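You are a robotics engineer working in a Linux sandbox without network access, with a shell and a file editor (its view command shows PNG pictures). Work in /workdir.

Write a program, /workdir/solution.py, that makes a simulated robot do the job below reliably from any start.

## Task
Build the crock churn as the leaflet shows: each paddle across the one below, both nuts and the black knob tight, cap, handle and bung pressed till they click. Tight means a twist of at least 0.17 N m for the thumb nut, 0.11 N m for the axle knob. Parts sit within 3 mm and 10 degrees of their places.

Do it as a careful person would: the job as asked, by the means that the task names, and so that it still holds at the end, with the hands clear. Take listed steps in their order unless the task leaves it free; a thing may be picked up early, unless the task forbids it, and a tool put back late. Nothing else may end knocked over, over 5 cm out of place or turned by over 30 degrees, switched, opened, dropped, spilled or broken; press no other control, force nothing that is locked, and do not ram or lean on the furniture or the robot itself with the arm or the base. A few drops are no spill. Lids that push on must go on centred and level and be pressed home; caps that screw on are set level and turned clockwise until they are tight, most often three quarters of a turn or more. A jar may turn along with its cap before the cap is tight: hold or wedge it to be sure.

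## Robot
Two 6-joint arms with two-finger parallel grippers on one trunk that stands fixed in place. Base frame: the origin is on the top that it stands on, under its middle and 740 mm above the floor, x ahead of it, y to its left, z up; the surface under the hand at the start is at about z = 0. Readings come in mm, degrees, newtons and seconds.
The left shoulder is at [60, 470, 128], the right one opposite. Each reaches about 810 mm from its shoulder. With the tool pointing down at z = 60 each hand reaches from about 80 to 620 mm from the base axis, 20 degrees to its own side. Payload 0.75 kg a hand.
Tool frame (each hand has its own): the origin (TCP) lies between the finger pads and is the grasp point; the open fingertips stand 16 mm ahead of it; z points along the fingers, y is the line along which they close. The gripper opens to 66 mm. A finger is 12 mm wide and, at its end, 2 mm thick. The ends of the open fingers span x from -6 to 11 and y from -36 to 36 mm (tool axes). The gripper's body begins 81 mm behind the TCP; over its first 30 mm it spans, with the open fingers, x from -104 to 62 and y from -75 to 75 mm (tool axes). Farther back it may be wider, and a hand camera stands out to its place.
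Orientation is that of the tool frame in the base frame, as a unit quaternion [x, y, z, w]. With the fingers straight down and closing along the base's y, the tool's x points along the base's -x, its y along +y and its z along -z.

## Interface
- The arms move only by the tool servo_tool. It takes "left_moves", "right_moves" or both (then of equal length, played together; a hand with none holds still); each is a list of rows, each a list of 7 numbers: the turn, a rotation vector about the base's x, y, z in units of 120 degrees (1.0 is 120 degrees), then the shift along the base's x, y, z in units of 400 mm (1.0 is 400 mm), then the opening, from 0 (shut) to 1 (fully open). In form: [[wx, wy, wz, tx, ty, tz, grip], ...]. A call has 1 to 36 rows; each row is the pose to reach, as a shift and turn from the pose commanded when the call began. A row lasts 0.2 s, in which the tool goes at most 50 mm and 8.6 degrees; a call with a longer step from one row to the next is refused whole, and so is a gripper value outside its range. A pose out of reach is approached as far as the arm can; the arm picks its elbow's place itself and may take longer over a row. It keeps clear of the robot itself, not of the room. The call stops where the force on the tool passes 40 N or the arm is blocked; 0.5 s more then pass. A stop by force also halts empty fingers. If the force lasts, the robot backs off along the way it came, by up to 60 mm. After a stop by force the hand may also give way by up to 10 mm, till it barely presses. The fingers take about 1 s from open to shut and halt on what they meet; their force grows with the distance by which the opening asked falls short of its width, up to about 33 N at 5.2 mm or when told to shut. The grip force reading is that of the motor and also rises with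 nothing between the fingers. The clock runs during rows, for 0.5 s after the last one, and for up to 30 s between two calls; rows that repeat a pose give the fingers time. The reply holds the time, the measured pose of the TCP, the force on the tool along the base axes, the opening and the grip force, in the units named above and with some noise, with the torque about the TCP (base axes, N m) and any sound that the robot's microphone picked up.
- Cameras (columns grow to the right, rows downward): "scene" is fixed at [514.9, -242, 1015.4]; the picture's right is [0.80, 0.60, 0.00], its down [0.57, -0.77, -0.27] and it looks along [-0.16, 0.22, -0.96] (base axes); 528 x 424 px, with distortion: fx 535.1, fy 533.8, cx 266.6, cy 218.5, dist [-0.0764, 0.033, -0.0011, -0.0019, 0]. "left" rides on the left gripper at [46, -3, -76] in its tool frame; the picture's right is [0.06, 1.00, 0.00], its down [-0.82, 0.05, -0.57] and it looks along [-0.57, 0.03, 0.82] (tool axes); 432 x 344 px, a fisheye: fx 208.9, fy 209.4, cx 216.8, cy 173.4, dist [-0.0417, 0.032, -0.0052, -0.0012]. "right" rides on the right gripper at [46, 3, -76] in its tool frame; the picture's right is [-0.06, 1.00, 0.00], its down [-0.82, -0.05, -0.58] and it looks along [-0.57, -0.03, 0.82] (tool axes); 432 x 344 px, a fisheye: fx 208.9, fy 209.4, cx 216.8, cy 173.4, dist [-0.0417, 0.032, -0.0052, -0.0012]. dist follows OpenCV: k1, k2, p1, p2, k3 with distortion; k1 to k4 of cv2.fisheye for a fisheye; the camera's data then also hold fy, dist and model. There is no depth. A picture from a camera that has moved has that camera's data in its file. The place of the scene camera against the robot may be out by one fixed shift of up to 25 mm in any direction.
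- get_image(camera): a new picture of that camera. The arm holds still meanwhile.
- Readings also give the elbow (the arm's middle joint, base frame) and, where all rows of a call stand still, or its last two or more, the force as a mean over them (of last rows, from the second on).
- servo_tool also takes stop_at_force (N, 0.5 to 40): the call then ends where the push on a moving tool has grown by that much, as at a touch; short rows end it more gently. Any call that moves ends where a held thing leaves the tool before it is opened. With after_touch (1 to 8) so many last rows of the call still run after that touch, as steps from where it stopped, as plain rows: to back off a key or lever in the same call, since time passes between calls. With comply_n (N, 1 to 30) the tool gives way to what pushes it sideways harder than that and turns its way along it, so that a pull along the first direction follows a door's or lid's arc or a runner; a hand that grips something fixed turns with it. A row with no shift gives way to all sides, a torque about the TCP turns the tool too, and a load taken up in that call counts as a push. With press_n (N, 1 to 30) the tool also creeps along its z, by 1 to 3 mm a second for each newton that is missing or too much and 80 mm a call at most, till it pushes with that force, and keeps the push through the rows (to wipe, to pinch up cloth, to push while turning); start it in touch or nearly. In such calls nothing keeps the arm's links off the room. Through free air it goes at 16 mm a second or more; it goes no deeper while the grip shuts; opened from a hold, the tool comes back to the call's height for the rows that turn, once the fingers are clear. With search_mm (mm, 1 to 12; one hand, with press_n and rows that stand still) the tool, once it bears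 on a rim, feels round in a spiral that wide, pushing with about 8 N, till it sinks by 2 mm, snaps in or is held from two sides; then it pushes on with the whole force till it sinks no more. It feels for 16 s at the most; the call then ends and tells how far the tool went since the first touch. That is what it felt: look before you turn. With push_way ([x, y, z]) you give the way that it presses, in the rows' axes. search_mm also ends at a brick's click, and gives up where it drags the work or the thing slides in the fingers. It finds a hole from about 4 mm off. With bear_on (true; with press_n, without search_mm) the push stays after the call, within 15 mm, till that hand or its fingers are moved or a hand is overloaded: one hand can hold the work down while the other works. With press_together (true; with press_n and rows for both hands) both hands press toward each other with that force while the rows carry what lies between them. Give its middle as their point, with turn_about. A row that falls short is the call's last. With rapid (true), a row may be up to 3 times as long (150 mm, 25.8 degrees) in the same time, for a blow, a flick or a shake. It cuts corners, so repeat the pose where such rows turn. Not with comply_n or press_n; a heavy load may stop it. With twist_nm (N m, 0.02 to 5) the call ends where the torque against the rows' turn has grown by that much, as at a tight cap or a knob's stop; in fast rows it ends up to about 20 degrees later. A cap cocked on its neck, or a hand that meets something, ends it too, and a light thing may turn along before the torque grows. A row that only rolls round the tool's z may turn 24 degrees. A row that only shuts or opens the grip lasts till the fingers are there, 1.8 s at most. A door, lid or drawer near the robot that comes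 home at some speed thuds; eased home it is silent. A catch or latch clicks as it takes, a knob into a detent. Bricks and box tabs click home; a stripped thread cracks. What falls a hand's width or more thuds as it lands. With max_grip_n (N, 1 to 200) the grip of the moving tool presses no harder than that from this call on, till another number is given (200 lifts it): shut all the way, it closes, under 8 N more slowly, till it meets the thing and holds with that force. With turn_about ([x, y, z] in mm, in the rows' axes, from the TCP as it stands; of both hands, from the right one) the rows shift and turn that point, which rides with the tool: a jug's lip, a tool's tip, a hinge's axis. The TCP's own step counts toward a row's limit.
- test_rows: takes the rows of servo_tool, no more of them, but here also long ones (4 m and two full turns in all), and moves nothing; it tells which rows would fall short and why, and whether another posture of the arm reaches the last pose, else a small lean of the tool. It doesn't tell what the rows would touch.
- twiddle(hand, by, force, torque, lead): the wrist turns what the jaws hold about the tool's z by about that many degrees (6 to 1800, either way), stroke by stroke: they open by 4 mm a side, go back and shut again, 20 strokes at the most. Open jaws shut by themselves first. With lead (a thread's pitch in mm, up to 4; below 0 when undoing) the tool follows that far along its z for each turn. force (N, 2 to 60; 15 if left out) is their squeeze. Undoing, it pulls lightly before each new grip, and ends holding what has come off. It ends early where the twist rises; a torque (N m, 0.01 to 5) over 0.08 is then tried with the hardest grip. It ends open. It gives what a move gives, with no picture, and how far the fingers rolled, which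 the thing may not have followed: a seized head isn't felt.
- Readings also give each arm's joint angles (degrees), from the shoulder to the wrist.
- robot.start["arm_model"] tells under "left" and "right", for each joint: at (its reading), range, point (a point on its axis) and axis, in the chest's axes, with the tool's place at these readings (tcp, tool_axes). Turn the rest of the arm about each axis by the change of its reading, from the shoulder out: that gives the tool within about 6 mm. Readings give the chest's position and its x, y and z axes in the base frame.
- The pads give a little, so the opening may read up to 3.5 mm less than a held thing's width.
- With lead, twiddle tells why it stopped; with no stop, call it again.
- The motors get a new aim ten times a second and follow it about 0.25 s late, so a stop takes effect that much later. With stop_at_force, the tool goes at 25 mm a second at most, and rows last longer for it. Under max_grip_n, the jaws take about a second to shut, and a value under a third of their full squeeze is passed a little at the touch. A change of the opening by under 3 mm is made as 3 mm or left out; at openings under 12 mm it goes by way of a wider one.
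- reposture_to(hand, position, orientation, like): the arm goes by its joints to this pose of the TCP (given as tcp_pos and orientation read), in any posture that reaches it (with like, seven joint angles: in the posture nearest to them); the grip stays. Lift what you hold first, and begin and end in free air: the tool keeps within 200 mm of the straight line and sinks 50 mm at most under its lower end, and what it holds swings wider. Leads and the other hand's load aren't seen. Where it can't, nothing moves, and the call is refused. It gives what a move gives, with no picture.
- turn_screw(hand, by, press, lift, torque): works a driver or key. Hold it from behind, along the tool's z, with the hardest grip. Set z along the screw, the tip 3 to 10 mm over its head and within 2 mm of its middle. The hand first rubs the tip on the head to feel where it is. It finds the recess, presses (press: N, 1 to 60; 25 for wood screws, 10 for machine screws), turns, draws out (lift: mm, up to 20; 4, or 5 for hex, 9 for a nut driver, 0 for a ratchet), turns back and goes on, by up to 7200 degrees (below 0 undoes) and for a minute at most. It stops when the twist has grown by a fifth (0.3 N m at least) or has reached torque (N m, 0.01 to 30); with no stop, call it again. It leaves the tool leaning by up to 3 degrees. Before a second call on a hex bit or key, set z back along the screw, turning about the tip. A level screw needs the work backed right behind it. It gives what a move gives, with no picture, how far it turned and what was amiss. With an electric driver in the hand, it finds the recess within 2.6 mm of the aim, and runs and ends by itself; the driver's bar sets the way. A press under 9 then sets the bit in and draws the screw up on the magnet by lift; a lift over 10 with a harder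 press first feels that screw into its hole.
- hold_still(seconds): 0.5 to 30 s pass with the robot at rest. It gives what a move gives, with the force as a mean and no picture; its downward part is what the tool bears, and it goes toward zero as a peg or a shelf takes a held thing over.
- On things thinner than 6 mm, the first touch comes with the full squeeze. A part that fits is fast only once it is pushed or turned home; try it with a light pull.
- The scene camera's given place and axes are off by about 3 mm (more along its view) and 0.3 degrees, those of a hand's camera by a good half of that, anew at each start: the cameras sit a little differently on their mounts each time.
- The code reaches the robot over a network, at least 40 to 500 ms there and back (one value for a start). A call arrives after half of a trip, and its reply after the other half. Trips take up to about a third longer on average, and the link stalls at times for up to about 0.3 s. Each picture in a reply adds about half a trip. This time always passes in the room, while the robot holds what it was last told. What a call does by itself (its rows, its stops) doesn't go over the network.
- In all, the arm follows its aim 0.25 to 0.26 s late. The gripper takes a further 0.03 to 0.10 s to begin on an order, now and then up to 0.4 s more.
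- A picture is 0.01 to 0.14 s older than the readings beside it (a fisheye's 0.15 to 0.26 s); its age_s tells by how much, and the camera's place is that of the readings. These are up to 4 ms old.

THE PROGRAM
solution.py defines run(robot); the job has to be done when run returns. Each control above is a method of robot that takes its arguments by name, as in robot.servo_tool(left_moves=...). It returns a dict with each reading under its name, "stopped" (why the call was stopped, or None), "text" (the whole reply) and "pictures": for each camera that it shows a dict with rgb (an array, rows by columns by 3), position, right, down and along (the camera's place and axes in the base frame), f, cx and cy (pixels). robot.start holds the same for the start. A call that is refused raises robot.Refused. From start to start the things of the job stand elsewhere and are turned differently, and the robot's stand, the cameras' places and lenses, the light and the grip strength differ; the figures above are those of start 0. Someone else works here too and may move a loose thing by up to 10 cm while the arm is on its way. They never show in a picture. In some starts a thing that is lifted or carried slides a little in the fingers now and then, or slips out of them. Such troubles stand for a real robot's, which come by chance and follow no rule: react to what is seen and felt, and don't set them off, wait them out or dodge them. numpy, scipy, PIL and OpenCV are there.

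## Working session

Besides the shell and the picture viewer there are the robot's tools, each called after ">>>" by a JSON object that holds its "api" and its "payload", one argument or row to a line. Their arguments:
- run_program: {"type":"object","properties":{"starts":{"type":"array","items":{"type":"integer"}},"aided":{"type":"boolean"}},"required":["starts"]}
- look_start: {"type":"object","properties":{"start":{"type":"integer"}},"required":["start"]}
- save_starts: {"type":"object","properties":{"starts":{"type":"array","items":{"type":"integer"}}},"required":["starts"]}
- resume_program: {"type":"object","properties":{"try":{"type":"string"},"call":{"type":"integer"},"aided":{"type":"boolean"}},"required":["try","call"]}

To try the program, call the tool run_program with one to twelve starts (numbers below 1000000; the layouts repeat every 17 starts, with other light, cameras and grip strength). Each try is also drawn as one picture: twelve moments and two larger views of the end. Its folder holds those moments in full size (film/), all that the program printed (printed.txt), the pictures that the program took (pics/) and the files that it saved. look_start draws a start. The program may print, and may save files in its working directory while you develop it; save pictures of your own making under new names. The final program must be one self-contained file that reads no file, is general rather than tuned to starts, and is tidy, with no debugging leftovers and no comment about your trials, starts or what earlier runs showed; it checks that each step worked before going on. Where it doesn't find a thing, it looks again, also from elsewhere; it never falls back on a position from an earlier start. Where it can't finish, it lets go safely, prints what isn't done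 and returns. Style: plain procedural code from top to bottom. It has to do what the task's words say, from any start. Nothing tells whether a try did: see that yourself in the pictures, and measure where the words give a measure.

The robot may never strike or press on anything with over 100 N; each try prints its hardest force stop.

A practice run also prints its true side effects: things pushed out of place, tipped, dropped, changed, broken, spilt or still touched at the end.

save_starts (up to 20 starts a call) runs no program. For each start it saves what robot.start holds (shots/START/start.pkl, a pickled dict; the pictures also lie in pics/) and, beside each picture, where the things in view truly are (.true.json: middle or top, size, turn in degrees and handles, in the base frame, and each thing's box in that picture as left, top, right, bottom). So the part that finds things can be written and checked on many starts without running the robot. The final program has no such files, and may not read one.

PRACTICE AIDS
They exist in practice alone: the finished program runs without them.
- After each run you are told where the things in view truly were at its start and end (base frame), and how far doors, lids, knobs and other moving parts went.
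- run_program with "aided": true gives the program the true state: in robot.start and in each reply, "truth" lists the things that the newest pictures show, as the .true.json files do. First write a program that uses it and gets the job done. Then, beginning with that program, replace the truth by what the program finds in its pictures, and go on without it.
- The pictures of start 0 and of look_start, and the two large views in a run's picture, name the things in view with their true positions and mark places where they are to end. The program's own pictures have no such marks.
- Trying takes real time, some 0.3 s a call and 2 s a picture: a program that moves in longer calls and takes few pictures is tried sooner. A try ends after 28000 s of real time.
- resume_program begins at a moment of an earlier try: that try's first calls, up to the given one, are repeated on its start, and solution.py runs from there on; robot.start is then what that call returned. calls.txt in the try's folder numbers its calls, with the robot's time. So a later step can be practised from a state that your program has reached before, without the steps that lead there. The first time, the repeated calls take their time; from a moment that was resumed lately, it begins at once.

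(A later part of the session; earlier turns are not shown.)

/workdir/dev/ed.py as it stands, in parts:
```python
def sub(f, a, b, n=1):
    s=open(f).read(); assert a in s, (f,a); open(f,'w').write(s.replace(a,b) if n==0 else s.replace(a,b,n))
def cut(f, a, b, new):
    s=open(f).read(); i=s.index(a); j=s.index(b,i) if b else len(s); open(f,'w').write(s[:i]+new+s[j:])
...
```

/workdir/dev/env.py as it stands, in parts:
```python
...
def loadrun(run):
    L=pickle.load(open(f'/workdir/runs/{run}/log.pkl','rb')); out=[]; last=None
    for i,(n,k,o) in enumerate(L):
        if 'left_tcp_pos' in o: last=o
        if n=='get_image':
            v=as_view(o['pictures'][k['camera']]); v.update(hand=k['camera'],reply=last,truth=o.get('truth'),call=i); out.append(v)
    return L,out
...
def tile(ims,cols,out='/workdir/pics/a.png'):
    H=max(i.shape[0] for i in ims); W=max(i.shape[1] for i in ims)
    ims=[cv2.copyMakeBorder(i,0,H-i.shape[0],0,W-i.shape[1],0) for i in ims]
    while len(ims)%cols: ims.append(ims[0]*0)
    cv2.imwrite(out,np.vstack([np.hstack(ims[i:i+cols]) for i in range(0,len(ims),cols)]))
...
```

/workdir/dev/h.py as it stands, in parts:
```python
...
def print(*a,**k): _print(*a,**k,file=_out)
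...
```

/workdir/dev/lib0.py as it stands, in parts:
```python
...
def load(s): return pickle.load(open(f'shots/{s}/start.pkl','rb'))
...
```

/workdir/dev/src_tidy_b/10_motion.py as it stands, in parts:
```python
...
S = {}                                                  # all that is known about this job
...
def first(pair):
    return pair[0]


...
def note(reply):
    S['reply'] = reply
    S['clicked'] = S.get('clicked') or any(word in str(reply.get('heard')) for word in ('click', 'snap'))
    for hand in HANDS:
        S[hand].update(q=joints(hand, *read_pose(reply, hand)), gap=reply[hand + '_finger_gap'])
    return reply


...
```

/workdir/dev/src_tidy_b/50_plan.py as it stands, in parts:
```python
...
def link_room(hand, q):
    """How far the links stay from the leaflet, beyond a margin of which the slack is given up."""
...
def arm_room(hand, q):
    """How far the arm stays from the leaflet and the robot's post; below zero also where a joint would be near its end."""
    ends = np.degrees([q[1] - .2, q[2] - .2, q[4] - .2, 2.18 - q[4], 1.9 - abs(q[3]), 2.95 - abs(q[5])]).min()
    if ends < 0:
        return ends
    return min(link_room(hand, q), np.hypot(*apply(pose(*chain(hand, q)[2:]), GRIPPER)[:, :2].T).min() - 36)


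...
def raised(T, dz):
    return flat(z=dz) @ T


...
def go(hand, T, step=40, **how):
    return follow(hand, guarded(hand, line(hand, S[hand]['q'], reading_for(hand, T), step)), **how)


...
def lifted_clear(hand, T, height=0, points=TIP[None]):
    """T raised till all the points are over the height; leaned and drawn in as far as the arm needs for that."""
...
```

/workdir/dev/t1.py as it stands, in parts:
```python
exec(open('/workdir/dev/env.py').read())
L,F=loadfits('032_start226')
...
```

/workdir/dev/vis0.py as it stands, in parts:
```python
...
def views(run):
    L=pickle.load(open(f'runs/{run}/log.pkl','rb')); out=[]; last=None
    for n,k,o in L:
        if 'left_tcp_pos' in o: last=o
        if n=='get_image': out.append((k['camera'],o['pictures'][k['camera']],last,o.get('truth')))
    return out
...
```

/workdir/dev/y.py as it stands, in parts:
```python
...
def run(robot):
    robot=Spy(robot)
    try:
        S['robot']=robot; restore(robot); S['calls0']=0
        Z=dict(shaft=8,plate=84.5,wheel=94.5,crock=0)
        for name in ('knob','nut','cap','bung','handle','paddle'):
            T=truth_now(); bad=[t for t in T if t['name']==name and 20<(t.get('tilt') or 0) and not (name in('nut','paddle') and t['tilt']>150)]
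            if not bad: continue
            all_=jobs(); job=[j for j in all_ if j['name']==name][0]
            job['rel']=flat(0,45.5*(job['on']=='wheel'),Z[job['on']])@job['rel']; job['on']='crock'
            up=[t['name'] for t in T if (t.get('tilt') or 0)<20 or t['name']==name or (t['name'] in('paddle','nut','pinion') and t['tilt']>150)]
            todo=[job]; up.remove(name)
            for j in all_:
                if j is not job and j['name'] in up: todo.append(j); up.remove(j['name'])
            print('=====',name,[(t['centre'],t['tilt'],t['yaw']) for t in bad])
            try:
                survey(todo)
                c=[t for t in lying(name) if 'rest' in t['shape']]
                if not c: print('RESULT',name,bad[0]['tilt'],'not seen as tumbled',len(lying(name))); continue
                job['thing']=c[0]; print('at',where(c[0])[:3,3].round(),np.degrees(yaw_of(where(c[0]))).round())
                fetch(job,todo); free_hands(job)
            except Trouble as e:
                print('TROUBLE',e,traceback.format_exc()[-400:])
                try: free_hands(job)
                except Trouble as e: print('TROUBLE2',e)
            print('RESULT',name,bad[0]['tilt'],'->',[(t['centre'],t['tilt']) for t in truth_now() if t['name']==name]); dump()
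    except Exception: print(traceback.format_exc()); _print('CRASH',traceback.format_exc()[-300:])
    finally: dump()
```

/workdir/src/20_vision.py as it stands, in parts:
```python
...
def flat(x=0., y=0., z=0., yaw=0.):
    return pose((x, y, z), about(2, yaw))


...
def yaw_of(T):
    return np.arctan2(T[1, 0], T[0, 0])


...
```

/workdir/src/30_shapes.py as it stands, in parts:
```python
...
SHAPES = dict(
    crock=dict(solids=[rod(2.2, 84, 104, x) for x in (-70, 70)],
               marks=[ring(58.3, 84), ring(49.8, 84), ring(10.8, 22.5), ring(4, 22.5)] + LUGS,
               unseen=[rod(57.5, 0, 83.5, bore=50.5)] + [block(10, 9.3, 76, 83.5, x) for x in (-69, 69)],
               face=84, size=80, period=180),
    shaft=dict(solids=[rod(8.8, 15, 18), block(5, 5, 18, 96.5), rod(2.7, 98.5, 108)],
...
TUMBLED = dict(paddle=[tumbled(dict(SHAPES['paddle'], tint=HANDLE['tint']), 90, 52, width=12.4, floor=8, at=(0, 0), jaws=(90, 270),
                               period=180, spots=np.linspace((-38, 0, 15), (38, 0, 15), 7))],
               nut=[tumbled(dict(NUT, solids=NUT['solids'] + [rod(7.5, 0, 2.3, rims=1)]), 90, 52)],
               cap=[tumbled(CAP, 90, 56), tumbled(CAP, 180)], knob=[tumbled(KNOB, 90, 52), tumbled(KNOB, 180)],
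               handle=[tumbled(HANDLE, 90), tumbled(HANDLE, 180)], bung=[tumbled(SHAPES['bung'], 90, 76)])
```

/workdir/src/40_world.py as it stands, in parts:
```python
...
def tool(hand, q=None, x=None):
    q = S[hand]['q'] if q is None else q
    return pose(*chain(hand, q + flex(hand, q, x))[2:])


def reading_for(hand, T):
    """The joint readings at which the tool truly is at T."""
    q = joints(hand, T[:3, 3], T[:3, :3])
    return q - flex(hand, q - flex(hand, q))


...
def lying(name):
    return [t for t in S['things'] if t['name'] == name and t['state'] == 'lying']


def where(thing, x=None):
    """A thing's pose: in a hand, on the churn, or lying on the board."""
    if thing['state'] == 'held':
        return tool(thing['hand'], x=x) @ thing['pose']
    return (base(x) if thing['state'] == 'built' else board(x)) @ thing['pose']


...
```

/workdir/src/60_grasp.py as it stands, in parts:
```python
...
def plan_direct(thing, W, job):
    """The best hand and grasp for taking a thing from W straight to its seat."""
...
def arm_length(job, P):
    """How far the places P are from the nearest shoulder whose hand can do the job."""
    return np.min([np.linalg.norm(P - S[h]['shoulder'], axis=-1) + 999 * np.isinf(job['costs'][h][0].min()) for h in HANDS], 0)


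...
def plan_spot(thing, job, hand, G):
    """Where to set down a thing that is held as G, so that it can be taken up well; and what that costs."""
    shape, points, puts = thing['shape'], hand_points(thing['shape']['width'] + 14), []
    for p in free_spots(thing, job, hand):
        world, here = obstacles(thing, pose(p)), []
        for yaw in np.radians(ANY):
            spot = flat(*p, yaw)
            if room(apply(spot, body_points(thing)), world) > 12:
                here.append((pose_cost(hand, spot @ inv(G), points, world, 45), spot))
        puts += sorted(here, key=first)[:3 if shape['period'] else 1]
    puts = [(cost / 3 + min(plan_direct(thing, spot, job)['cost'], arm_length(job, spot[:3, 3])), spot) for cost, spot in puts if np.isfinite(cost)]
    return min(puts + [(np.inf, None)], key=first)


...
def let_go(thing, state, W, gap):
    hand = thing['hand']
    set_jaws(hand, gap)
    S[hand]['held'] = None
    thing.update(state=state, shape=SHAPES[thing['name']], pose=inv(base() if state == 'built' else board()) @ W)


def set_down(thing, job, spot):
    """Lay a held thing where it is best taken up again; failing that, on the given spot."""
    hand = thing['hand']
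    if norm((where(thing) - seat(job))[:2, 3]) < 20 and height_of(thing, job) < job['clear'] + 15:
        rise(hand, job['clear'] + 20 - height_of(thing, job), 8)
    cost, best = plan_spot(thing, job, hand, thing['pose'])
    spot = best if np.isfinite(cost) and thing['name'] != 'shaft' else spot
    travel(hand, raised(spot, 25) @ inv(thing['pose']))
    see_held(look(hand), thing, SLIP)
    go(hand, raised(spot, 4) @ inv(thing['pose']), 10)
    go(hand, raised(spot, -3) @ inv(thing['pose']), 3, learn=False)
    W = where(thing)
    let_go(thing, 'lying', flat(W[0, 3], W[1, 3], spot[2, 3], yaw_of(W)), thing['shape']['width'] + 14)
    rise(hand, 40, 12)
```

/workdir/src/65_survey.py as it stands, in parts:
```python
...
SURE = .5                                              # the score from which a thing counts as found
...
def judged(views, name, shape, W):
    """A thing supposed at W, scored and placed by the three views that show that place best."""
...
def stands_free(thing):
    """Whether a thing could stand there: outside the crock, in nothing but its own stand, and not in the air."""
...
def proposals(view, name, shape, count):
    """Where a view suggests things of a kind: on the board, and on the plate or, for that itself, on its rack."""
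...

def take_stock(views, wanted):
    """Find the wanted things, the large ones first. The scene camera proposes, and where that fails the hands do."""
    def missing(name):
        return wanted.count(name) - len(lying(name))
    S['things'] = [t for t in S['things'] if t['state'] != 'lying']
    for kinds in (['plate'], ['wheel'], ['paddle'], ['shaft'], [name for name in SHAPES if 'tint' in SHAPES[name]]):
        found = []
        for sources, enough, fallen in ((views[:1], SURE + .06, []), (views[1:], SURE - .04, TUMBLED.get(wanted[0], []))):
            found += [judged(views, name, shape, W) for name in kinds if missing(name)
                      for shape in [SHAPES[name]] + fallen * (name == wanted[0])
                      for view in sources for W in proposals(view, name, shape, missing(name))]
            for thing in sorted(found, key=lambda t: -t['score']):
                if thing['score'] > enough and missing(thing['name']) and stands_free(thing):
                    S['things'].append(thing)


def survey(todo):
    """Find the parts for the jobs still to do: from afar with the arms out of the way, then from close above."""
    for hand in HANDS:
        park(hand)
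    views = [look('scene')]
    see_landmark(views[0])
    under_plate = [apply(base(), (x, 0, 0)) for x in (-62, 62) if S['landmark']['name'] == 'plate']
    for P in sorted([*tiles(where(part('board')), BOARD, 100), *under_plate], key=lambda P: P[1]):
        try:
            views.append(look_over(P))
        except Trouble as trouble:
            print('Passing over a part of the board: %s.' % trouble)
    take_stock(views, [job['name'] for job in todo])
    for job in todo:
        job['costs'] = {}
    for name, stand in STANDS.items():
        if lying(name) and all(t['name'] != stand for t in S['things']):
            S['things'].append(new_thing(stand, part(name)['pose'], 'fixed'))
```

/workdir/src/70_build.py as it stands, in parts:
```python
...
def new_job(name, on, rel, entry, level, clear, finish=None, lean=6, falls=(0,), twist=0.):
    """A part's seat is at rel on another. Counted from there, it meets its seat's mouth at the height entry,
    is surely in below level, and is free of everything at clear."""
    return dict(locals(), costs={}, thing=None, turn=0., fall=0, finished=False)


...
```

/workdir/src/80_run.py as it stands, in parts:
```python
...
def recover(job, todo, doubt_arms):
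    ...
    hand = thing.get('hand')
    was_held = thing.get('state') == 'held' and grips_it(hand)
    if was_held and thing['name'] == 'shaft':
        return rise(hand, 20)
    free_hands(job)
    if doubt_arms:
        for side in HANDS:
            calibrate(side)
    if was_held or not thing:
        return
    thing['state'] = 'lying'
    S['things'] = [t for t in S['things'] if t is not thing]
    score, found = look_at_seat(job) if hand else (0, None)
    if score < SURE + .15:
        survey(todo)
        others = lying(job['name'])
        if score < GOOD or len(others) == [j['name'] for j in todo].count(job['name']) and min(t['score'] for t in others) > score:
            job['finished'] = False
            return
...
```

>>> {"api": "resume_program", "payload": {
  "try": "042_start5",
  "call": 186,
  "aided": true
}}

```text
start 5: the program ran to its end; ended at 1161 s after 345 calls; force stops 0; side effects: none; picture: runs/043_start5/film.png
truly, at the start (base frame, mm): churn crock middle [322.0, -60.0, 62.0], turned 135.0 degrees; dasher shaft middle [184.0, 7.0, 64.0], turned 135.0 degrees; churn paddle middle [598.0, -216.0, 17.0], turned 135.0 degrees; churn paddle middle [509.0, -127.0, 17.0], turned 135.0 degrees; churn paddle middle [641.0, -172.0, 17.0], turned 135.0 degrees; churn paddle middle [553.0, -83.0, 17.0], turned 135.0 degrees; gear plate middle [470.0, -251.0, 42.0], turned 135.0 degrees; brass pinion middle [269.0, 92.0, 16.0], turned 135.0 degrees; crank wheel middle [110.0, 110.0, 21.0], turned 135.0 degrees; thumb nut middle [318.0, 141.0, 16.0], turned 135.0 degrees; thumb nut middle [274.0, 185.0, 16.0], turned 135.0 degrees; shaft cap middle [225.0, 136.0, 17.0], turned 135.0 degrees; axle knob middle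 [230.0, 230.0, 16.0], turned 135.0 degrees; crank handle middle [187.0, 272.0, 35.0], turned 135.0 degrees; cork bung middle [159.0, 202.0, 21.0], turned 135.0 degrees; crock churn leaflet middle [163.0, -219.0, 133.0], turned 135.0 degrees
truly, at the end (base frame, mm): churn crock middle [322.0, -60.0, 62.0], turned 135.0 degrees; dasher shaft middle [188.0, -3.0, 31.0], turned -113.0 degrees; churn paddle middle [598.0, -216.0, 17.0], turned 135.0 degrees; churn paddle middle [84.0, 112.0, 22.0], turned -169.0 degrees; churn paddle middle [641.0, -172.0, 17.0], turned 135.0 degrees; churn paddle middle [553.0, -83.0, 17.0], turned 135.0 degrees; gear plate middle [470.0, -251.0, 42.0], turned 135.0 degrees; brass pinion middle [284.0, 93.0, 16.0], turned 139.0 degrees; crank wheel middle [73.0, 152.0, 21.0], turned 48.0 degrees; thumb nut middle [327.0, 130.0, 16.0], turned 135.0 degrees; thumb nut middle [294.0, 146.0, 16.0], turned -81.0 degrees; shaft cap middle [135.0, 37.0, 19.0], turned 134.0 degrees; axle knob middle [505.0, -287.0, 38.0], turned 65.0 degrees; crank handle middle [439.0, -216.0, 57.0], turned -3.0 degrees; cork bung middle [434.0, -197.0, 43.0], turned -5.0 degrees; crock churn leaflet middle [163.0, -219.0, 133.0], turned 135.0 degrees
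```

```bash
cd /workdir; grep -E "=====|RESULT|TROUBLE|VARIANTS|plan_way|^at |see_held|see_lying|set_jaws" runs/043_start5/trace.txt | cut -c1-230
```

```text
===== knob [([231.0, 228.0, 22.0], 87, 81.0)]
 400.2 #21 survey VARIANTS knob@90
at [228. 229.   9.] 72.0
 400.2 #21 plan_way knob left cost 82 relay gap 46
 432.8 #23 see_lying knob True 0.68 [266.9 -139.1 0.0 | tilt 0.0 0.0 yaw -62.6]
 436.5 #26 see_lying knob True 0.67 [267.6 -139.2 0.0 | tilt 0.0 0.0 yaw -62.1]
 440.8 #28 set_jaws 0.0 -> 23.0 
 443.0 #30 see_held knob 0.72 [-9.18  0.33 13.86] rot [-40.7   1.2  88.5] gap 23.0
 448.5 #32 see_held knob 0.84 [-11.1    0.01  14.89] rot [-39.6  -0.   90.2] gap 22.9
 453.6 #35 set_jaws 38.0 -> 38.0 
 489.8 #58 survey VARIANTS 
 489.8 #58 plan_way knob right cost 38 
 516.5 #62 see_lying knob True 0.73 [206.2 62.8 0.0 | tilt 0.0 0.0 yaw 179.9]
 519.7 #65 see_lying knob True 0.76 [206.2 63.4 0.0 | tilt 0.0 0.0 yaw 180.0]
 524.6 #68 set_jaws 0.0 -> 23.7 
 526.9 #70 see_held knob 0.77 [ 2.01 -0.   17.81] rot [  3.4   0.5 -60.1] gap 23.7
 534.2 #73 see_held knob 0.78 [ 1.9   0.01 17.98] rot [  2.8   0.9 -59.8] gap 23.7
 539.2 #76 set_jaws 38.0 -> 37.6 
 542.1 #78 set_jaws 37.6 -> 37.6 
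RESULT knob 87 -> [([505.0, -287.0, 38.0], 0)]
===== cap [([221.0, 140.0, 17.0], 180, 15.0)]
 575.9 #103 survey VARIANTS cap@180
at [217. 141.  10.] 0.0
 575.9 #103 plan_way cap left cost 117 relay gap 40
 610.0 #106 see_lying cap True 0.72 [213.1 -68.2 0.0 | tilt 0.0 0.0 yaw -134.9]
 614.1 #109 see_lying cap True 0.77 [212.8 -68.4 0.0 | tilt 0.0 0.0 yaw -134.9]
 617.5 #111 set_jaws 0.0 -> 16.4 
 619.5 #113 see_held cap 0.69 [ 6.32  0.05 19.26] rot [ 48.4   0.  -90.3] gap 16.4
 628.8 #116 see_held cap 0.61 [ 6.88  0.14 18.06] rot [ 49.2   0.1 -90.2] gap 16.4
 634.2 #119 set_jaws 31.5 -> 30.9 
 671.8 #142 survey VARIANTS 
 671.8 #142 plan_way cap right cost 34 
 699.2 #146 see_lying cap False 0.59 [197.0 66.5 0.0 | tilt 0.0 0.0 yaw -180.0]
TROUBLE the cap is not where it was  take_up(job['thing'], way):
 700.1 #147 set_jaws 35.6 -> 35.6 
RESULT cap 180 -> [([134.0, 37.0, 19.0], 86)]
===== bung [([165.0, 190.0, 22.0], 90, 174.0)]
 736.7 #172 survey VARIANTS bung@90
at [162. 191.  10.] -6.0
 736.7 #172 plan_way bung left cost 133 relay gap 46
 772.7 #175 see_lying bung True 0.59 [284.9 -64.6 0.0 | tilt 0.0 0.0 yaw -143.5]
 776.6 #178 see_lying bung True 0.53 [286.3 -64.5 0.0 | tilt 0.0 0.0 yaw -145.2]
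 780.5 #180 set_jaws 0.0 -> 22.5 
 782.6 #182 see_held bung 0.71 [24.   -1.33 17.78] rot [ 51.5  -3.8 -93.7] gap 22.5
 792.0 #185 see_held bung 0.47 [23.89 -1.46 17.88] rot [ 51.9  -4.3 -94.3] gap 22.5
 797.9 #188 set_jaws 38.0 -> 38.5 ['left hand out of reach, approached as far as the arm can: row 1 (row 1: the arm is stretched; short by 0.0 mm and 3.0 degrees)']
 837.9 #214 survey VARIANTS bung@90
 837.9 #214 plan_way bung right cost 99 relay gap 46
 874.4 #217 see_lying bung False 0.48 [-175.5 17.8 22.0 | tilt 0.0 0.0 yaw -15.6]
TROUBLE the bung is not where it was take_up(job['thing'], way):
 875.4 #218 set_jaws 45.6 -> 45.6 
RESULT bung 90 -> [([432.0, -198.0, 43.0], 66)]
===== handle [([201.0, 269.0, 19.0], 87, -172.0)]
 909.2 #242 survey VARIANTS handle@90
at [198. 270.  10.] 12.0
 909.2 #242 plan_way handle left cost 112 relay gap 40
 945.9 #245 see_lying handle True 0.58 [316.8 -145.5 0.0 | tilt 0.0 0.0 yaw -127.1]
 949.6 #248 see_lying handle True 0.46 [317.1 -145.8 0.0 | tilt 0.0 0.0 yaw -129.0]
 953.3 #250 set_jaws 0.0 -> 16.4 
 955.2 #252 see_held handle 0.66 [33.71 -0.38 24.45] rot [ 53.5  -0.4 -90.7] gap 16.4
 962.0 #254 see_held handle 0.61 [33.59 -0.52 24.  ] rot [ 53.2  -0.5 -90.9] gap 16.2
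 967.4 #257 set_jaws 32.0 -> 32.2 
1003.3 #280 survey VARIANTS 
1003.3 #280 plan_way handle right cost 34 
1030.9 #284 see_lying handle True 0.67 [119.2 -2.5 0.0 | tilt 0.0 0.0 yaw -180.0]
1034.0 #287 see_lying handle True 0.67 [120.2 -3.0 0.0 | tilt 0.0 0.0 yaw -180.0]
1039.4 #290 set_jaws 0.0 -> 15.3 
1041.6 #292 see_held handle 0.71 [ 2.61 -0.15 41.23] rot [ -0.8  -0.3 -15.1] gap 15.3
1047.7 #294 see_held handle 0.62 [ 2.89  0.01 40.77] rot [ -0.8  -0.1 -15.1] gap 15.3
1052.5 #297 set_jaws 32.0 -> 32.2 
1055.4 #299 set_jaws 32.2 -> 32.2 
RESULT handle 87 -> [([439.0, -216.0, 57.0], 0)]
===== paddle [([453.0, -90.0, 22.0], 90, 142.0)]
1089.5 #323 survey VARIANTS paddle@90
at [448. -90.  10.] -34.0
1089.5 #323 plan_way paddle right cost 136 relay gap 22
1127.9 #327 see_lying paddle True 0.80 [-113.3 -71.2 0.0 | tilt 0.0 0.0 yaw -172.5]
1131.0 #330 see_lying paddle True 0.65 [-113.0 -72.1 0.0 | tilt 0.0 0.0 yaw -172.8]
1134.3 #332 set_jaws 0.0 -> 12.0 
1136.4 #334 see_held paddle 0.63 [  2.81 -10.09  22.52] rot [  -0.4  -47.3 -179. ] gap 12.0
1144.7 #337 see_held paddle 0.70 [  3.2  -10.34  22.42] rot [   1.8  -47.9 -179. ] gap 12.0
1149.8 #340 set_jaws 26.4 -> 25.4 
TROUBLE the right arm cannot get there past the leaflet on.py", line 836, in go
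1150.8 #341 set_jaws 34.0 -> 34.1 
TROUBLE2 the right arm cannot get there past the leaflet
RESULT paddle 90 -> [([598.0, -216.0, 17.0], 0), ([84.0, 112.0, 22.0], 90), ([641.0, -172.0, 17.0], 0), ([553.0, -83.0, 17.0], 0)]
```

View /workdir/runs/043_start5/film.png

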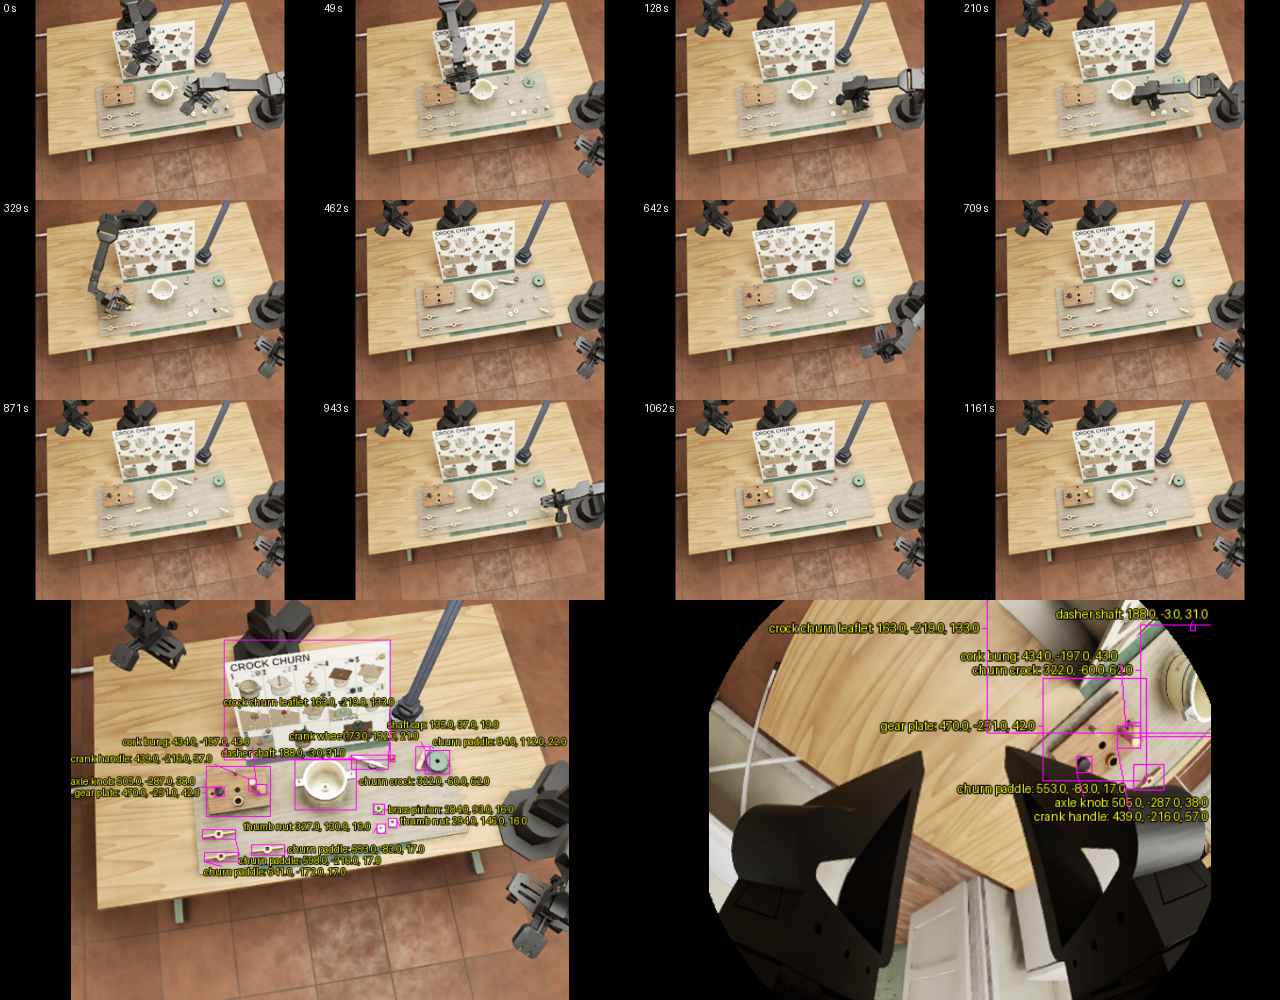

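```bash
cd /workdir; awk '$1>=1136 && $1<=1152' runs/043_start5/trace.txt | cut -c1-260; echo; awk '$1>=782 && $1<=802' runs/043_start5/trace.txt | cut -c1-300; grep -E "survey cpu" runs/043_start5/trace.txt | cut -c1-420; cat > /tmp/t7.py <<'E'
exec(open('/workdir/dev/env.py').read())
L=pickle.load(open('/workdir/runs/043_start5/log.pkl','rb')); ims=[]
for c in (146,175,182,185,217,334,337):
    o=L[c][2]; cam=list(o['pictures'])[0]; im=o['pictures'][cam]['rgb'][...,::-1].copy(); cv2.putText(im,str(c),(3,14),0,.5,(0,255,255),1); ims.append(im)
tile(ims,4)
E
python /tmp/t7.py
```

```text
1136.4 #333 go right miss [-0.4 -1.2  1.2] F [11.1, 11.8, 0.3] [-114.4 -63.8 35.9 | tilt 5.4 -44.6 yaw -173.0] 
1136.4 #334 see_held paddle 0.63 [  2.81 -10.09  22.52] rot [  -0.4  -47.3 -179. ] gap 12.0
1144.7 #336 travel right miss [ 0.7 -3.1 -3. ]
1144.7 #337 see_held paddle 0.70 [  3.2  -10.34  22.42] rot [   1.8  -47.9 -179. ] gap 12.0
1146.9 #338 go right miss [ 0.1 -0.6 -0.1] F [0.6, 3.5, -0.9] [280.1 55.2 3.9 | tilt 0.2 -0.0 yaw -120.2] 
1148.8 #339 go right miss [0.5 0.8 1.9] F [0.0, -2.1, 3.1] [280.7 56.7 -1.0 | tilt -0.3 -0.1 yaw -120.0] 
1149.8 #340 set_jaws 26.4 -> 25.4 
1150.8 #341 set_jaws 34.0 -> 34.1 

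 782.6 #181 go left miss [-0.5  0.5  1.6] F [1.1, 1.0, -1.9] [277.5 -52.0 40.9 | tilt 32.0 -45.8 yaw -145.3] 
 782.6 #182 see_held bung 0.71 [24.   -1.33 17.78] rot [ 51.5  -3.8 -93.7] gap 22.5
 792.0 #184 travel left miss [  1.6   3.1 -11.3]
 792.0 #185 see_held bung 0.47 [23.89 -1.46 17.88] rot [ 51.9  -4.3 -94.3] gap 22.5
 793.7 #186 go left miss [-1.8  2.2  7.6] F [2.7, -7.9, 2.2] [-194.9 31.5 33.7 | tilt 0.9 -0.5 yaw 74.9] 
 796.1 #187 go left miss [-2.1  1.9 15.9] F [6.4, -17.4, 6.6] [-195.4 31.4 35.1 | tilt 1.5 -0.9 yaw 75.1] 
 797.9 #188 set_jaws 38.0 -> 38.5 ['left hand out of reach, approached as far as the arm can: row 1 (row 1: the arm is stretched; short by 0.0 mm and 3.0 degrees)']
 800.0 #189 go left miss [  0.7   0.3 -20.5] F [3.9, -9.9, -2.7]  
 400.2 #21 survey cpu 33 plate 0.77 [-240, 29, 12, 0] paddle 0.89 [-305, -87, 0, 180] paddle 0.85 [-305, -149, 0, 180] paddle 0.85 [-181, -147, 0, -180] nut 0.80 [165, -125, 0, -180] nut 0.77 [131, -137, 0, 180] knob 0.79 [266, -139, 0, -63] pinion 0.70 [135, -81, 0, -176]
 489.8 #58 survey cpu 52 plate 0.78 [-240, 28, 12, 0] paddle 0.87 [-305, -87, 0, 180] paddle 0.86 [-305, -149, 0, 180] paddle 0.84 [-182, -148, 0, 180] knob 0.83 [204, 61, 0, -180] nut 0.80 [164, -125, 0, -180] nut 0.77 [130, -138, 0, -180] pinion 0.68 [134, -81, 0, -103]
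 575.9 #103 survey cpu 82 plate 0.75 [-241, 29, 12, 0] paddle 0.89 [-305, -85, 0, 180] paddle 0.87 [-306, -147, 0, 180] paddle 0.85 [-182, -146, 0, -180] knob 0.82 [-289, 31, 22, 0] nut 0.80 [164, -125, 0, 180] nut 0.77 [130, -138, 0, 180] pinion 0.65 [134, -81, 0, -103] cap 0.77 [211, -70, 0, -135]
 671.8 #142 survey cpu 102 plate 0.76 [-241, 29, 12, 0] paddle 0.89 [-305, -85, 0, 180] paddle 0.86 [-306, -148, 0, -180] paddle 0.84 [-181, -146, 0, -179] knob 0.81 [-289, 31, 22, 0] nut 0.79 [164, -125, 0, 180] nut 0.78 [129, -137, 0, 180] pinion 0.68 [134, -81, 0, -176] cap 0.59 [197, 67, 0, -180]
 736.7 #172 survey cpu 133 plate 0.76 [-241, 29, 12, 0] paddle 0.88 [-306, -86, 0, 180] paddle 0.86 [-305, -148, 0, 180] paddle 0.84 [-182, -146, 0, -179] knob 0.84 [-289, 31, 22, 0] nut 0.79 [163, -124, 0, 180] nut 0.78 [129, -137, 0, 180] pinion 0.68 [133, -80, 0, -176] bung 0.65 [285, -65, 0, -141]
 837.9 #214 survey cpu 166 plate 0.74 [-241, 29, 12, 0] paddle 0.88 [-305, -86, 0, -180] paddle 0.86 [-305, -147, 0, 180] paddle 0.84 [-182, -147, 0, -179] knob 0.83 [-289, 31, 22, 0] nut 0.79 [130, -136, 0, 180] nut 0.77 [164, -124, 0, -180] pinion 0.68 [134, -80, 0, -176] bung 0.48 [-175, 18, 22, -16]
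 909.2 #242 survey cpu 215 plate 0.76 [-241, 29, 12, 0] paddle 0.88 [-305, -87, 0, -180] paddle 0.87 [-305, -149, 0, 180] paddle 0.84 [-181, -145, 0, 180] nut 0.81 [163, -125, 0, -180] knob 0.81 [-289, 30, 22, 0] nut 0.79 [129, -138, 0, -180] pinion 0.70 [134, -81, 0, -176] handle 0.63 [316, -146, 0, -123]
1003.3 #280 survey cpu 238 plate 0.75 [-241, 29, 12, 0] paddle 0.89 [-305, -85, 0, 180] paddle 0.87 [-305, -146, 0, 180] paddle 0.82 [-181, -146, 0, -180] knob 0.83 [-289, 31, 22, 0] nut 0.80 [128, -137, 0, -180] handle 0.80 [118, -2, 0, -180] nut 0.78 [163, -125, 0, 180] pinion 0.68 [133, -80, 0, -176]
1089.5 #323 survey cpu 308 plate 0.76 [-241, 30, 12, 0] paddle 0.87 [-305, -85, 0, -180] paddle 0.85 [-305, -147, 0, 180] paddle 0.85 [-182, -145, 0, 180] paddle 0.66 [-115, -69, 0, -169] knob 0.81 [-289, 31, 22, 0] nut 0.80 [163, -125, 0, -180] nut 0.78 [129, -137, 0, 180] pinion 0.69 [133, -80, 0, -175] handle 0.57 [-191, 29, 22, 0]
```

View /workdir/pics/a.png

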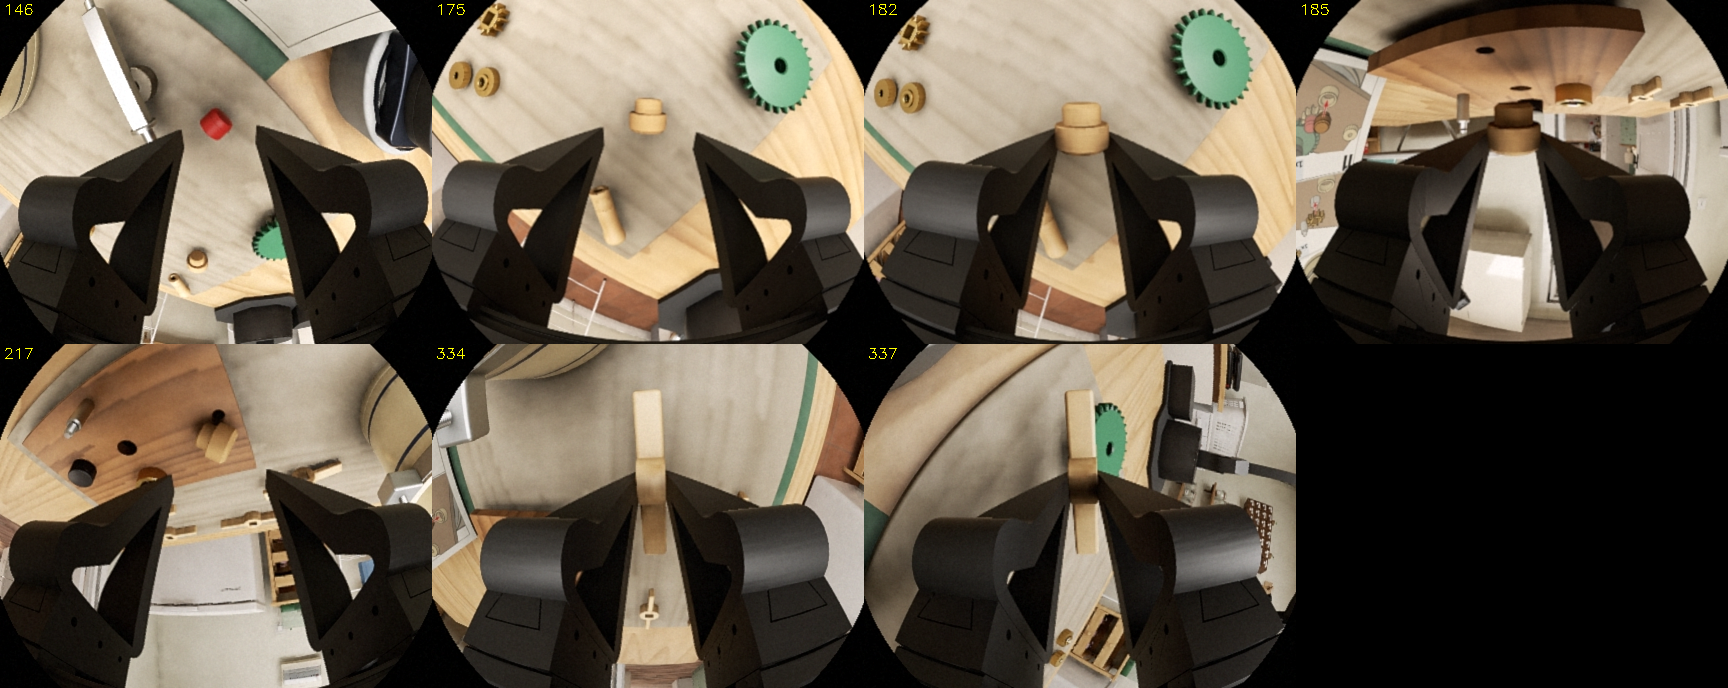

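```bash
cd /workdir; cat > /tmp/t8.py <<'E'
exec(open('/workdir/dev/env.py').read())
L=pickle.load(open('/workdir/runs/043_start5/log.pkl','rb'))
import re
r=L[0][2]
f=min(glob.glob('/workdir/ck/372.*.pkl')); S.update(pickle.load(open(f,'rb')))
for t in S['things']: t['shape']=SHAPES[t['name']]
for c,h in [(31,'left'),(34,'left'),(118,'left'),(183,'left'),(184,'left'),(186,'left'),(187,'left'),(188,'left'),(189,'left'),(256,'left'),(336,'right'),(338,'right'),(339,'right'),(340,'right')]:
    o=L[c][2]
    if 'left_tcp_pos' not in o: continue
    note(o); print(c,L[c][0],np.degrees(S[h]['q']).round(1),'room %.1f'%link_room(h,S[h]['q']),tool(h)[:3,3].round(),o[h+'_wrist_force'])
h='right'
for dz in (0,10,20,40): 
    T=raised(tool(h),dz); U=lifted_clear(h,T); print(dz,link_room(h,reading_for(h,T)),arm_room(h,reading_for(h,T)),link_room(h,reading_for(h,U)),np.degrees(reading_for(h,T)).round(), link_room(h,reading_for(h,tool(h)@flat(z=-dz))))
E
python /tmp/t8.py
```

```text
Traceback (most recent call last):
  File "/tmp/t8.py", line 10, in <module>
    note(o); print(c,L[c][0],np.degrees(S[h]['q']).round(1),'room %.1f'%link_room(h,S[h]['q']),tool(h)[:3,3].round(),o[h+'_wrist_force'])
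                                                                        ~~~~~~~~~^^^^^^^^^^^^^
  File "/workdir/src/50_plan.py", line 76, in link_room
    return distance(bulk(SHAPES['leaflet']), apply(inv(where(part('leaflet'))), P)).min() - 29 + S['slack']
                                                                                                 ~^^^^^^^^^
KeyError: 'slack'
```

```bash
cd /workdir; head -3 runs/043_start5/trace.txt | cut -c1-200; f=$(head -1 runs/043_start5/trace.txt | awk '{print $2}'); sed -i "s#^f=min.*#S.update(pickle.load(open('$f','rb')))#" /tmp/t8.py; python /tmp/t8.py
```

```text
restore /workdir/ck/372.60_373.8_370.8.pkl [372.6 373.7 370.9]
===== knob [([231.0, 228.0, 22.0], 87, 81.0)]
 372.6 #2 see_landmark 0.83 [317.4 -57.6 135.    9.3]
31 servo_tool [-72.4  28.9  45.7 -20.7 113.4 -27.5] room 134.9 [126.  43.  48.] [-4.3, 13.5, 0.4]
34 servo_tool [-72.7  28.6  48.6 -19.6 109.1 -27.7] room 127.1 [126.  44.  27.] [-3.2, 11.1, 4.0]
118 servo_tool [-56.3  51.8 105.4 -78.4  60.2 138.2] room 344.5 [138.  47.  28.] [-1.6, 7.4, 10.8]
183 servo_tool [-62.6  42.5  49.7   4.4  30.3 -46.1] room 301.7 [ 379. -127.  169.] [-7.7, 13.2, -1.2]
184 servo_tool [-62.   14.4  21.7   9.4  18.   -5.9] room 225.3 [ 431. -206.   73.] [-9.2, 20.4, 2.9]
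186 servo_tool [-62.3  13.9  22.9  11.3  13.3  -7.5] room 217.3 [ 429. -211.   71.] [2.7, -7.9, 2.2]
187 servo_tool [-62.3  14.2  23.5  12.3  12.3  -8.8] room 217.5 [ 429. -211.   72.] [6.4, -17.4, 6.6]
188 servo_tool [-62.3  14.2  23.3  13.1  12.7  -9.5] room 218.0 [ 430. -211.   73.] [0.1, 4.4, 1.0]
189 servo_tool [-62.3  16.1  24.1  12.2  13.   -8.6] room 225.6 [ 430. -211.   93.] [3.9, -9.9, -2.7]
256 servo_tool [ -92.8   42.7   86.8   74.3   76.2 -133.3] room 50.0 [225.  28.  54.] [-1.4, -1.7, 9.7]
336 servo_tool [ 79.7  52.6  94.8  97.   22.5 -23.9] room 11.1 [89. 87. 56.] [-1.3, -3.8, -0.8]
338 servo_tool [ 81.6  50.4  96.7 118.5  20.3 -44.1] room 3.6 [88. 90. 37.] [0.6, 3.5, -0.9]
339 servo_tool [ 81.6  49.7  97.  120.8  21.4 -46.4] room 2.9 [87. 89. 32.] [0.0, -2.1, 3.1]
340 servo_tool [ 81.6  49.8  97.1 121.2  21.5 -46.9] room 2.7 [86. 89. 34.] [0.0, 0.2, 0.6]
0 2.6940118334281493 -12.348709471189105 -45.052766219094906 [ 82.  50.  97. 121.  21. -47.] 2.6940118334281493
10 3.2924918996454124 -9.171707984481971 -40.026561529758006 [ 82.  51.  97. 118.  21. -43.] 1.4120879667306419
20 6.79970418545296 -5.684425392193861 -35.0003568472522 [ 82.  53.  97. 115.  20. -40.] 2.063582976339603
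40 8.619773806670274 -1.0271799534421646 -24.947947507548612 [ 82.  55.  96. 107.  19. -31.] 0.8932153071813609
```

```bash
cd /workdir; python - <<'E'
exec(open('/workdir/dev/ed.py').read())
sv,rn='/workdir/src/65_survey.py','/workdir/src/80_run.py'
cut(sv,'def take_stock','def survey','''def take_stock(views, todo):
    """Find the parts for the jobs, the large ones first. The scene camera proposes, and where that fails the hands do."""
    def missing(name):
        return [job['name'] for job in todo].count(name) - len(lying(name))

    def candidates(name, sources):
        shapes = [SHAPES[name]] + TUMBLED.get(name, []) * any(job['fell'] for job in todo if job['name'] == name)
        places = [W for shape, view in product(shapes, sources) for W in proposals(view, name, shape, missing(name))]
        return [judged(views, name, shape, W) for shape, W in product(shapes, places)]
    S['things'] = [t for t in S['things'] if t['state'] != 'lying']
    for kinds in (['plate'], ['wheel'], ['paddle'], ['shaft'], [name for name in SHAPES if 'tint' in SHAPES[name]]):
        found = []
        for sources, enough in ((views[:1], SURE + .06), (views[1:], SURE - .04)):
            found += [thing for name in kinds if missing(name) for thing in candidates(name, sources)]
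            for thing in sorted(found, key=lambda t: -t['score']):
                if thing['score'] > enough and missing(thing['name']) and stands_free(thing):
                    S['things'].append(thing)


''')
sub(sv,"take_stock(views, [job['name'] for job in todo])","take_stock(views, todo)")
sub(b,"fall=0, finished=False)","fall=0, fell=False, finished=False)")
sub(rn,"""    if was_held or not thing:
        return
""","""    job['fell'] |= doubt_arms or (hand is not None and not was_held)
    if was_held or not thing:
        return
""")
sub(g,"""    puts = [(cost / 3 + min(plan_direct(thing, spot, job)['cost'], arm_length(job, spot[:3, 3])), spot) for cost, spot in puts if np.isfinite(cost)]
""","""    if 'rest' not in shape:
        puts = [(cost / 3 + min(plan_direct(thing, spot, job)['cost'], arm_length(job, spot[:3, 3])), spot)
                for cost, spot in puts if np.isfinite(cost)]
""")
sub(g,"""    W = where(thing)
    let_go(thing, 'lying', flat(W[0, 3], W[1, 3], spot[2, 3], yaw_of(W)), thing['shape']['width'] + 14)
""","""    W, shape = where(thing), thing['shape']
    let_go(thing, 'lying', flat(W[0, 3], W[1, 3], spot[2, 3], yaw_of(W)), shape['width'] + 14)
    if 'rest' in shape:
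        go(hand, tool(hand) @ flat(z=-25), 10, learn=False)
""")
sub('/workdir/dev/y.py',"            print('=====',","            job['fell']=True\n            print('=====',")
E
sed -n '/^def plan_spot/,/^def turned_free/p' src/60_grasp.py; ./mk y
```

```text
def plan_spot(thing, job, hand, G):
    """Where to set down a thing that is held as G, so that it can be taken up well; and what that costs."""
    shape, points, puts = thing['shape'], hand_points(thing['shape']['width'] + 14), []
    for p in free_spots(thing, job, hand):
        world, here = obstacles(thing, pose(p)), []
        for yaw in np.radians(ANY):
            spot = flat(*p, yaw)
            if room(apply(spot, body_points(thing)), world) > 12:
                here.append((pose_cost(hand, spot @ inv(G), points, world, 45), spot))
        puts += sorted(here, key=first)[:3 if shape['period'] else 1]
    if 'rest' not in shape:
        puts = [(cost / 3 + min(plan_direct(thing, spot, job)['cost'], arm_length(job, spot[:3, 3])), spot)
                for cost, spot in puts if np.isfinite(cost)]
    return min(puts + [(np.inf, None)], key=first)


def turned_free(shape, G):
```

>>> {"api": "resume_program", "payload": {
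  "try": "042_start0",
  "call": 201,
  "aided": true
}}

```text
start 0: the program ran to its end; ended at 1140 s after 306 calls; force stops 0; side effects: none; picture: runs/044_start0/film.png
truly, at the start (base frame, mm): churn crock middle [290.0, 31.0, 62.0], turned 46.0 degrees; dasher shaft middle [355.0, 170.0, 64.0], turned 46.0 degrees; churn paddle middle [139.0, -247.0, 17.0], turned 46.0 degrees; churn paddle middle [226.0, -158.0, 17.0], turned 46.0 degrees; churn paddle middle [183.0, -290.0, 17.0], turned 46.0 degrees; churn paddle middle [270.0, -201.0, 17.0], turned 46.0 degrees; gear plate middle [101.0, -121.0, 42.0], turned 46.0 degrees; brass pinion middle [441.0, 86.0, 16.0], turned 46.0 degrees; crank wheel middle [456.0, 246.0, 21.0], turned 46.0 degrees; thumb nut middle [491.0, 38.0, 16.0], turned 46.0 degrees; thumb nut middle [535.0, 82.0, 16.0], turned 46.0 degrees; shaft cap middle [484.0, 131.0, 17.0], turned 46.0 degrees; axle knob middle [578.0, 127.0, 16.0], turned 46.0 degrees; crank handle middle [620.0, 171.0, 35.0], turned 46.0 degrees; cork bung middle [549.0, 198.0, 21.0], turned 46.0 degrees; crock churn leaflet middle [169.0, 226.0, 133.0], turned 45.0 degrees
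truly, at the end (base frame, mm): churn crock middle [290.0, 31.0, 62.0], turned 46.0 degrees; dasher shaft middle [332.0, 212.0, 17.0], turned -138.0 degrees; churn paddle middle [139.0, -247.0, 17.0], turned 46.0 degrees; churn paddle middle [285.0, -100.0, 17.0], turned 30.0 degrees; churn paddle middle [183.0, -290.0, 17.0], turned 46.0 degrees; churn paddle middle [311.0, -181.0, 22.0], turned 39.0 degrees; gear plate middle [102.0, -121.0, 42.0], turned 46.0 degrees; brass pinion middle [426.0, 67.0, 16.0], turned -177.0 degrees; crank wheel middle [419.0, 209.0, 21.0], turned 26.0 degrees; thumb nut middle [493.0, 20.0, 16.0], turned 170.0 degrees; thumb nut middle [550.0, 84.0, 16.0], turned -75.0 degrees; shaft cap middle [476.0, 307.0, 17.0], turned 62.0 degrees; axle knob middle [581.0, 109.0, 16.0], turned 150.0 degrees; crank handle middle [407.0, 125.0, 35.0], turned -103.0 degrees; cork bung middle [554.0, 197.0, 22.0], turned 59.0 degrees; crock churn leaflet middle [169.0, 226.0, 133.0], turned 45.0 degrees
```

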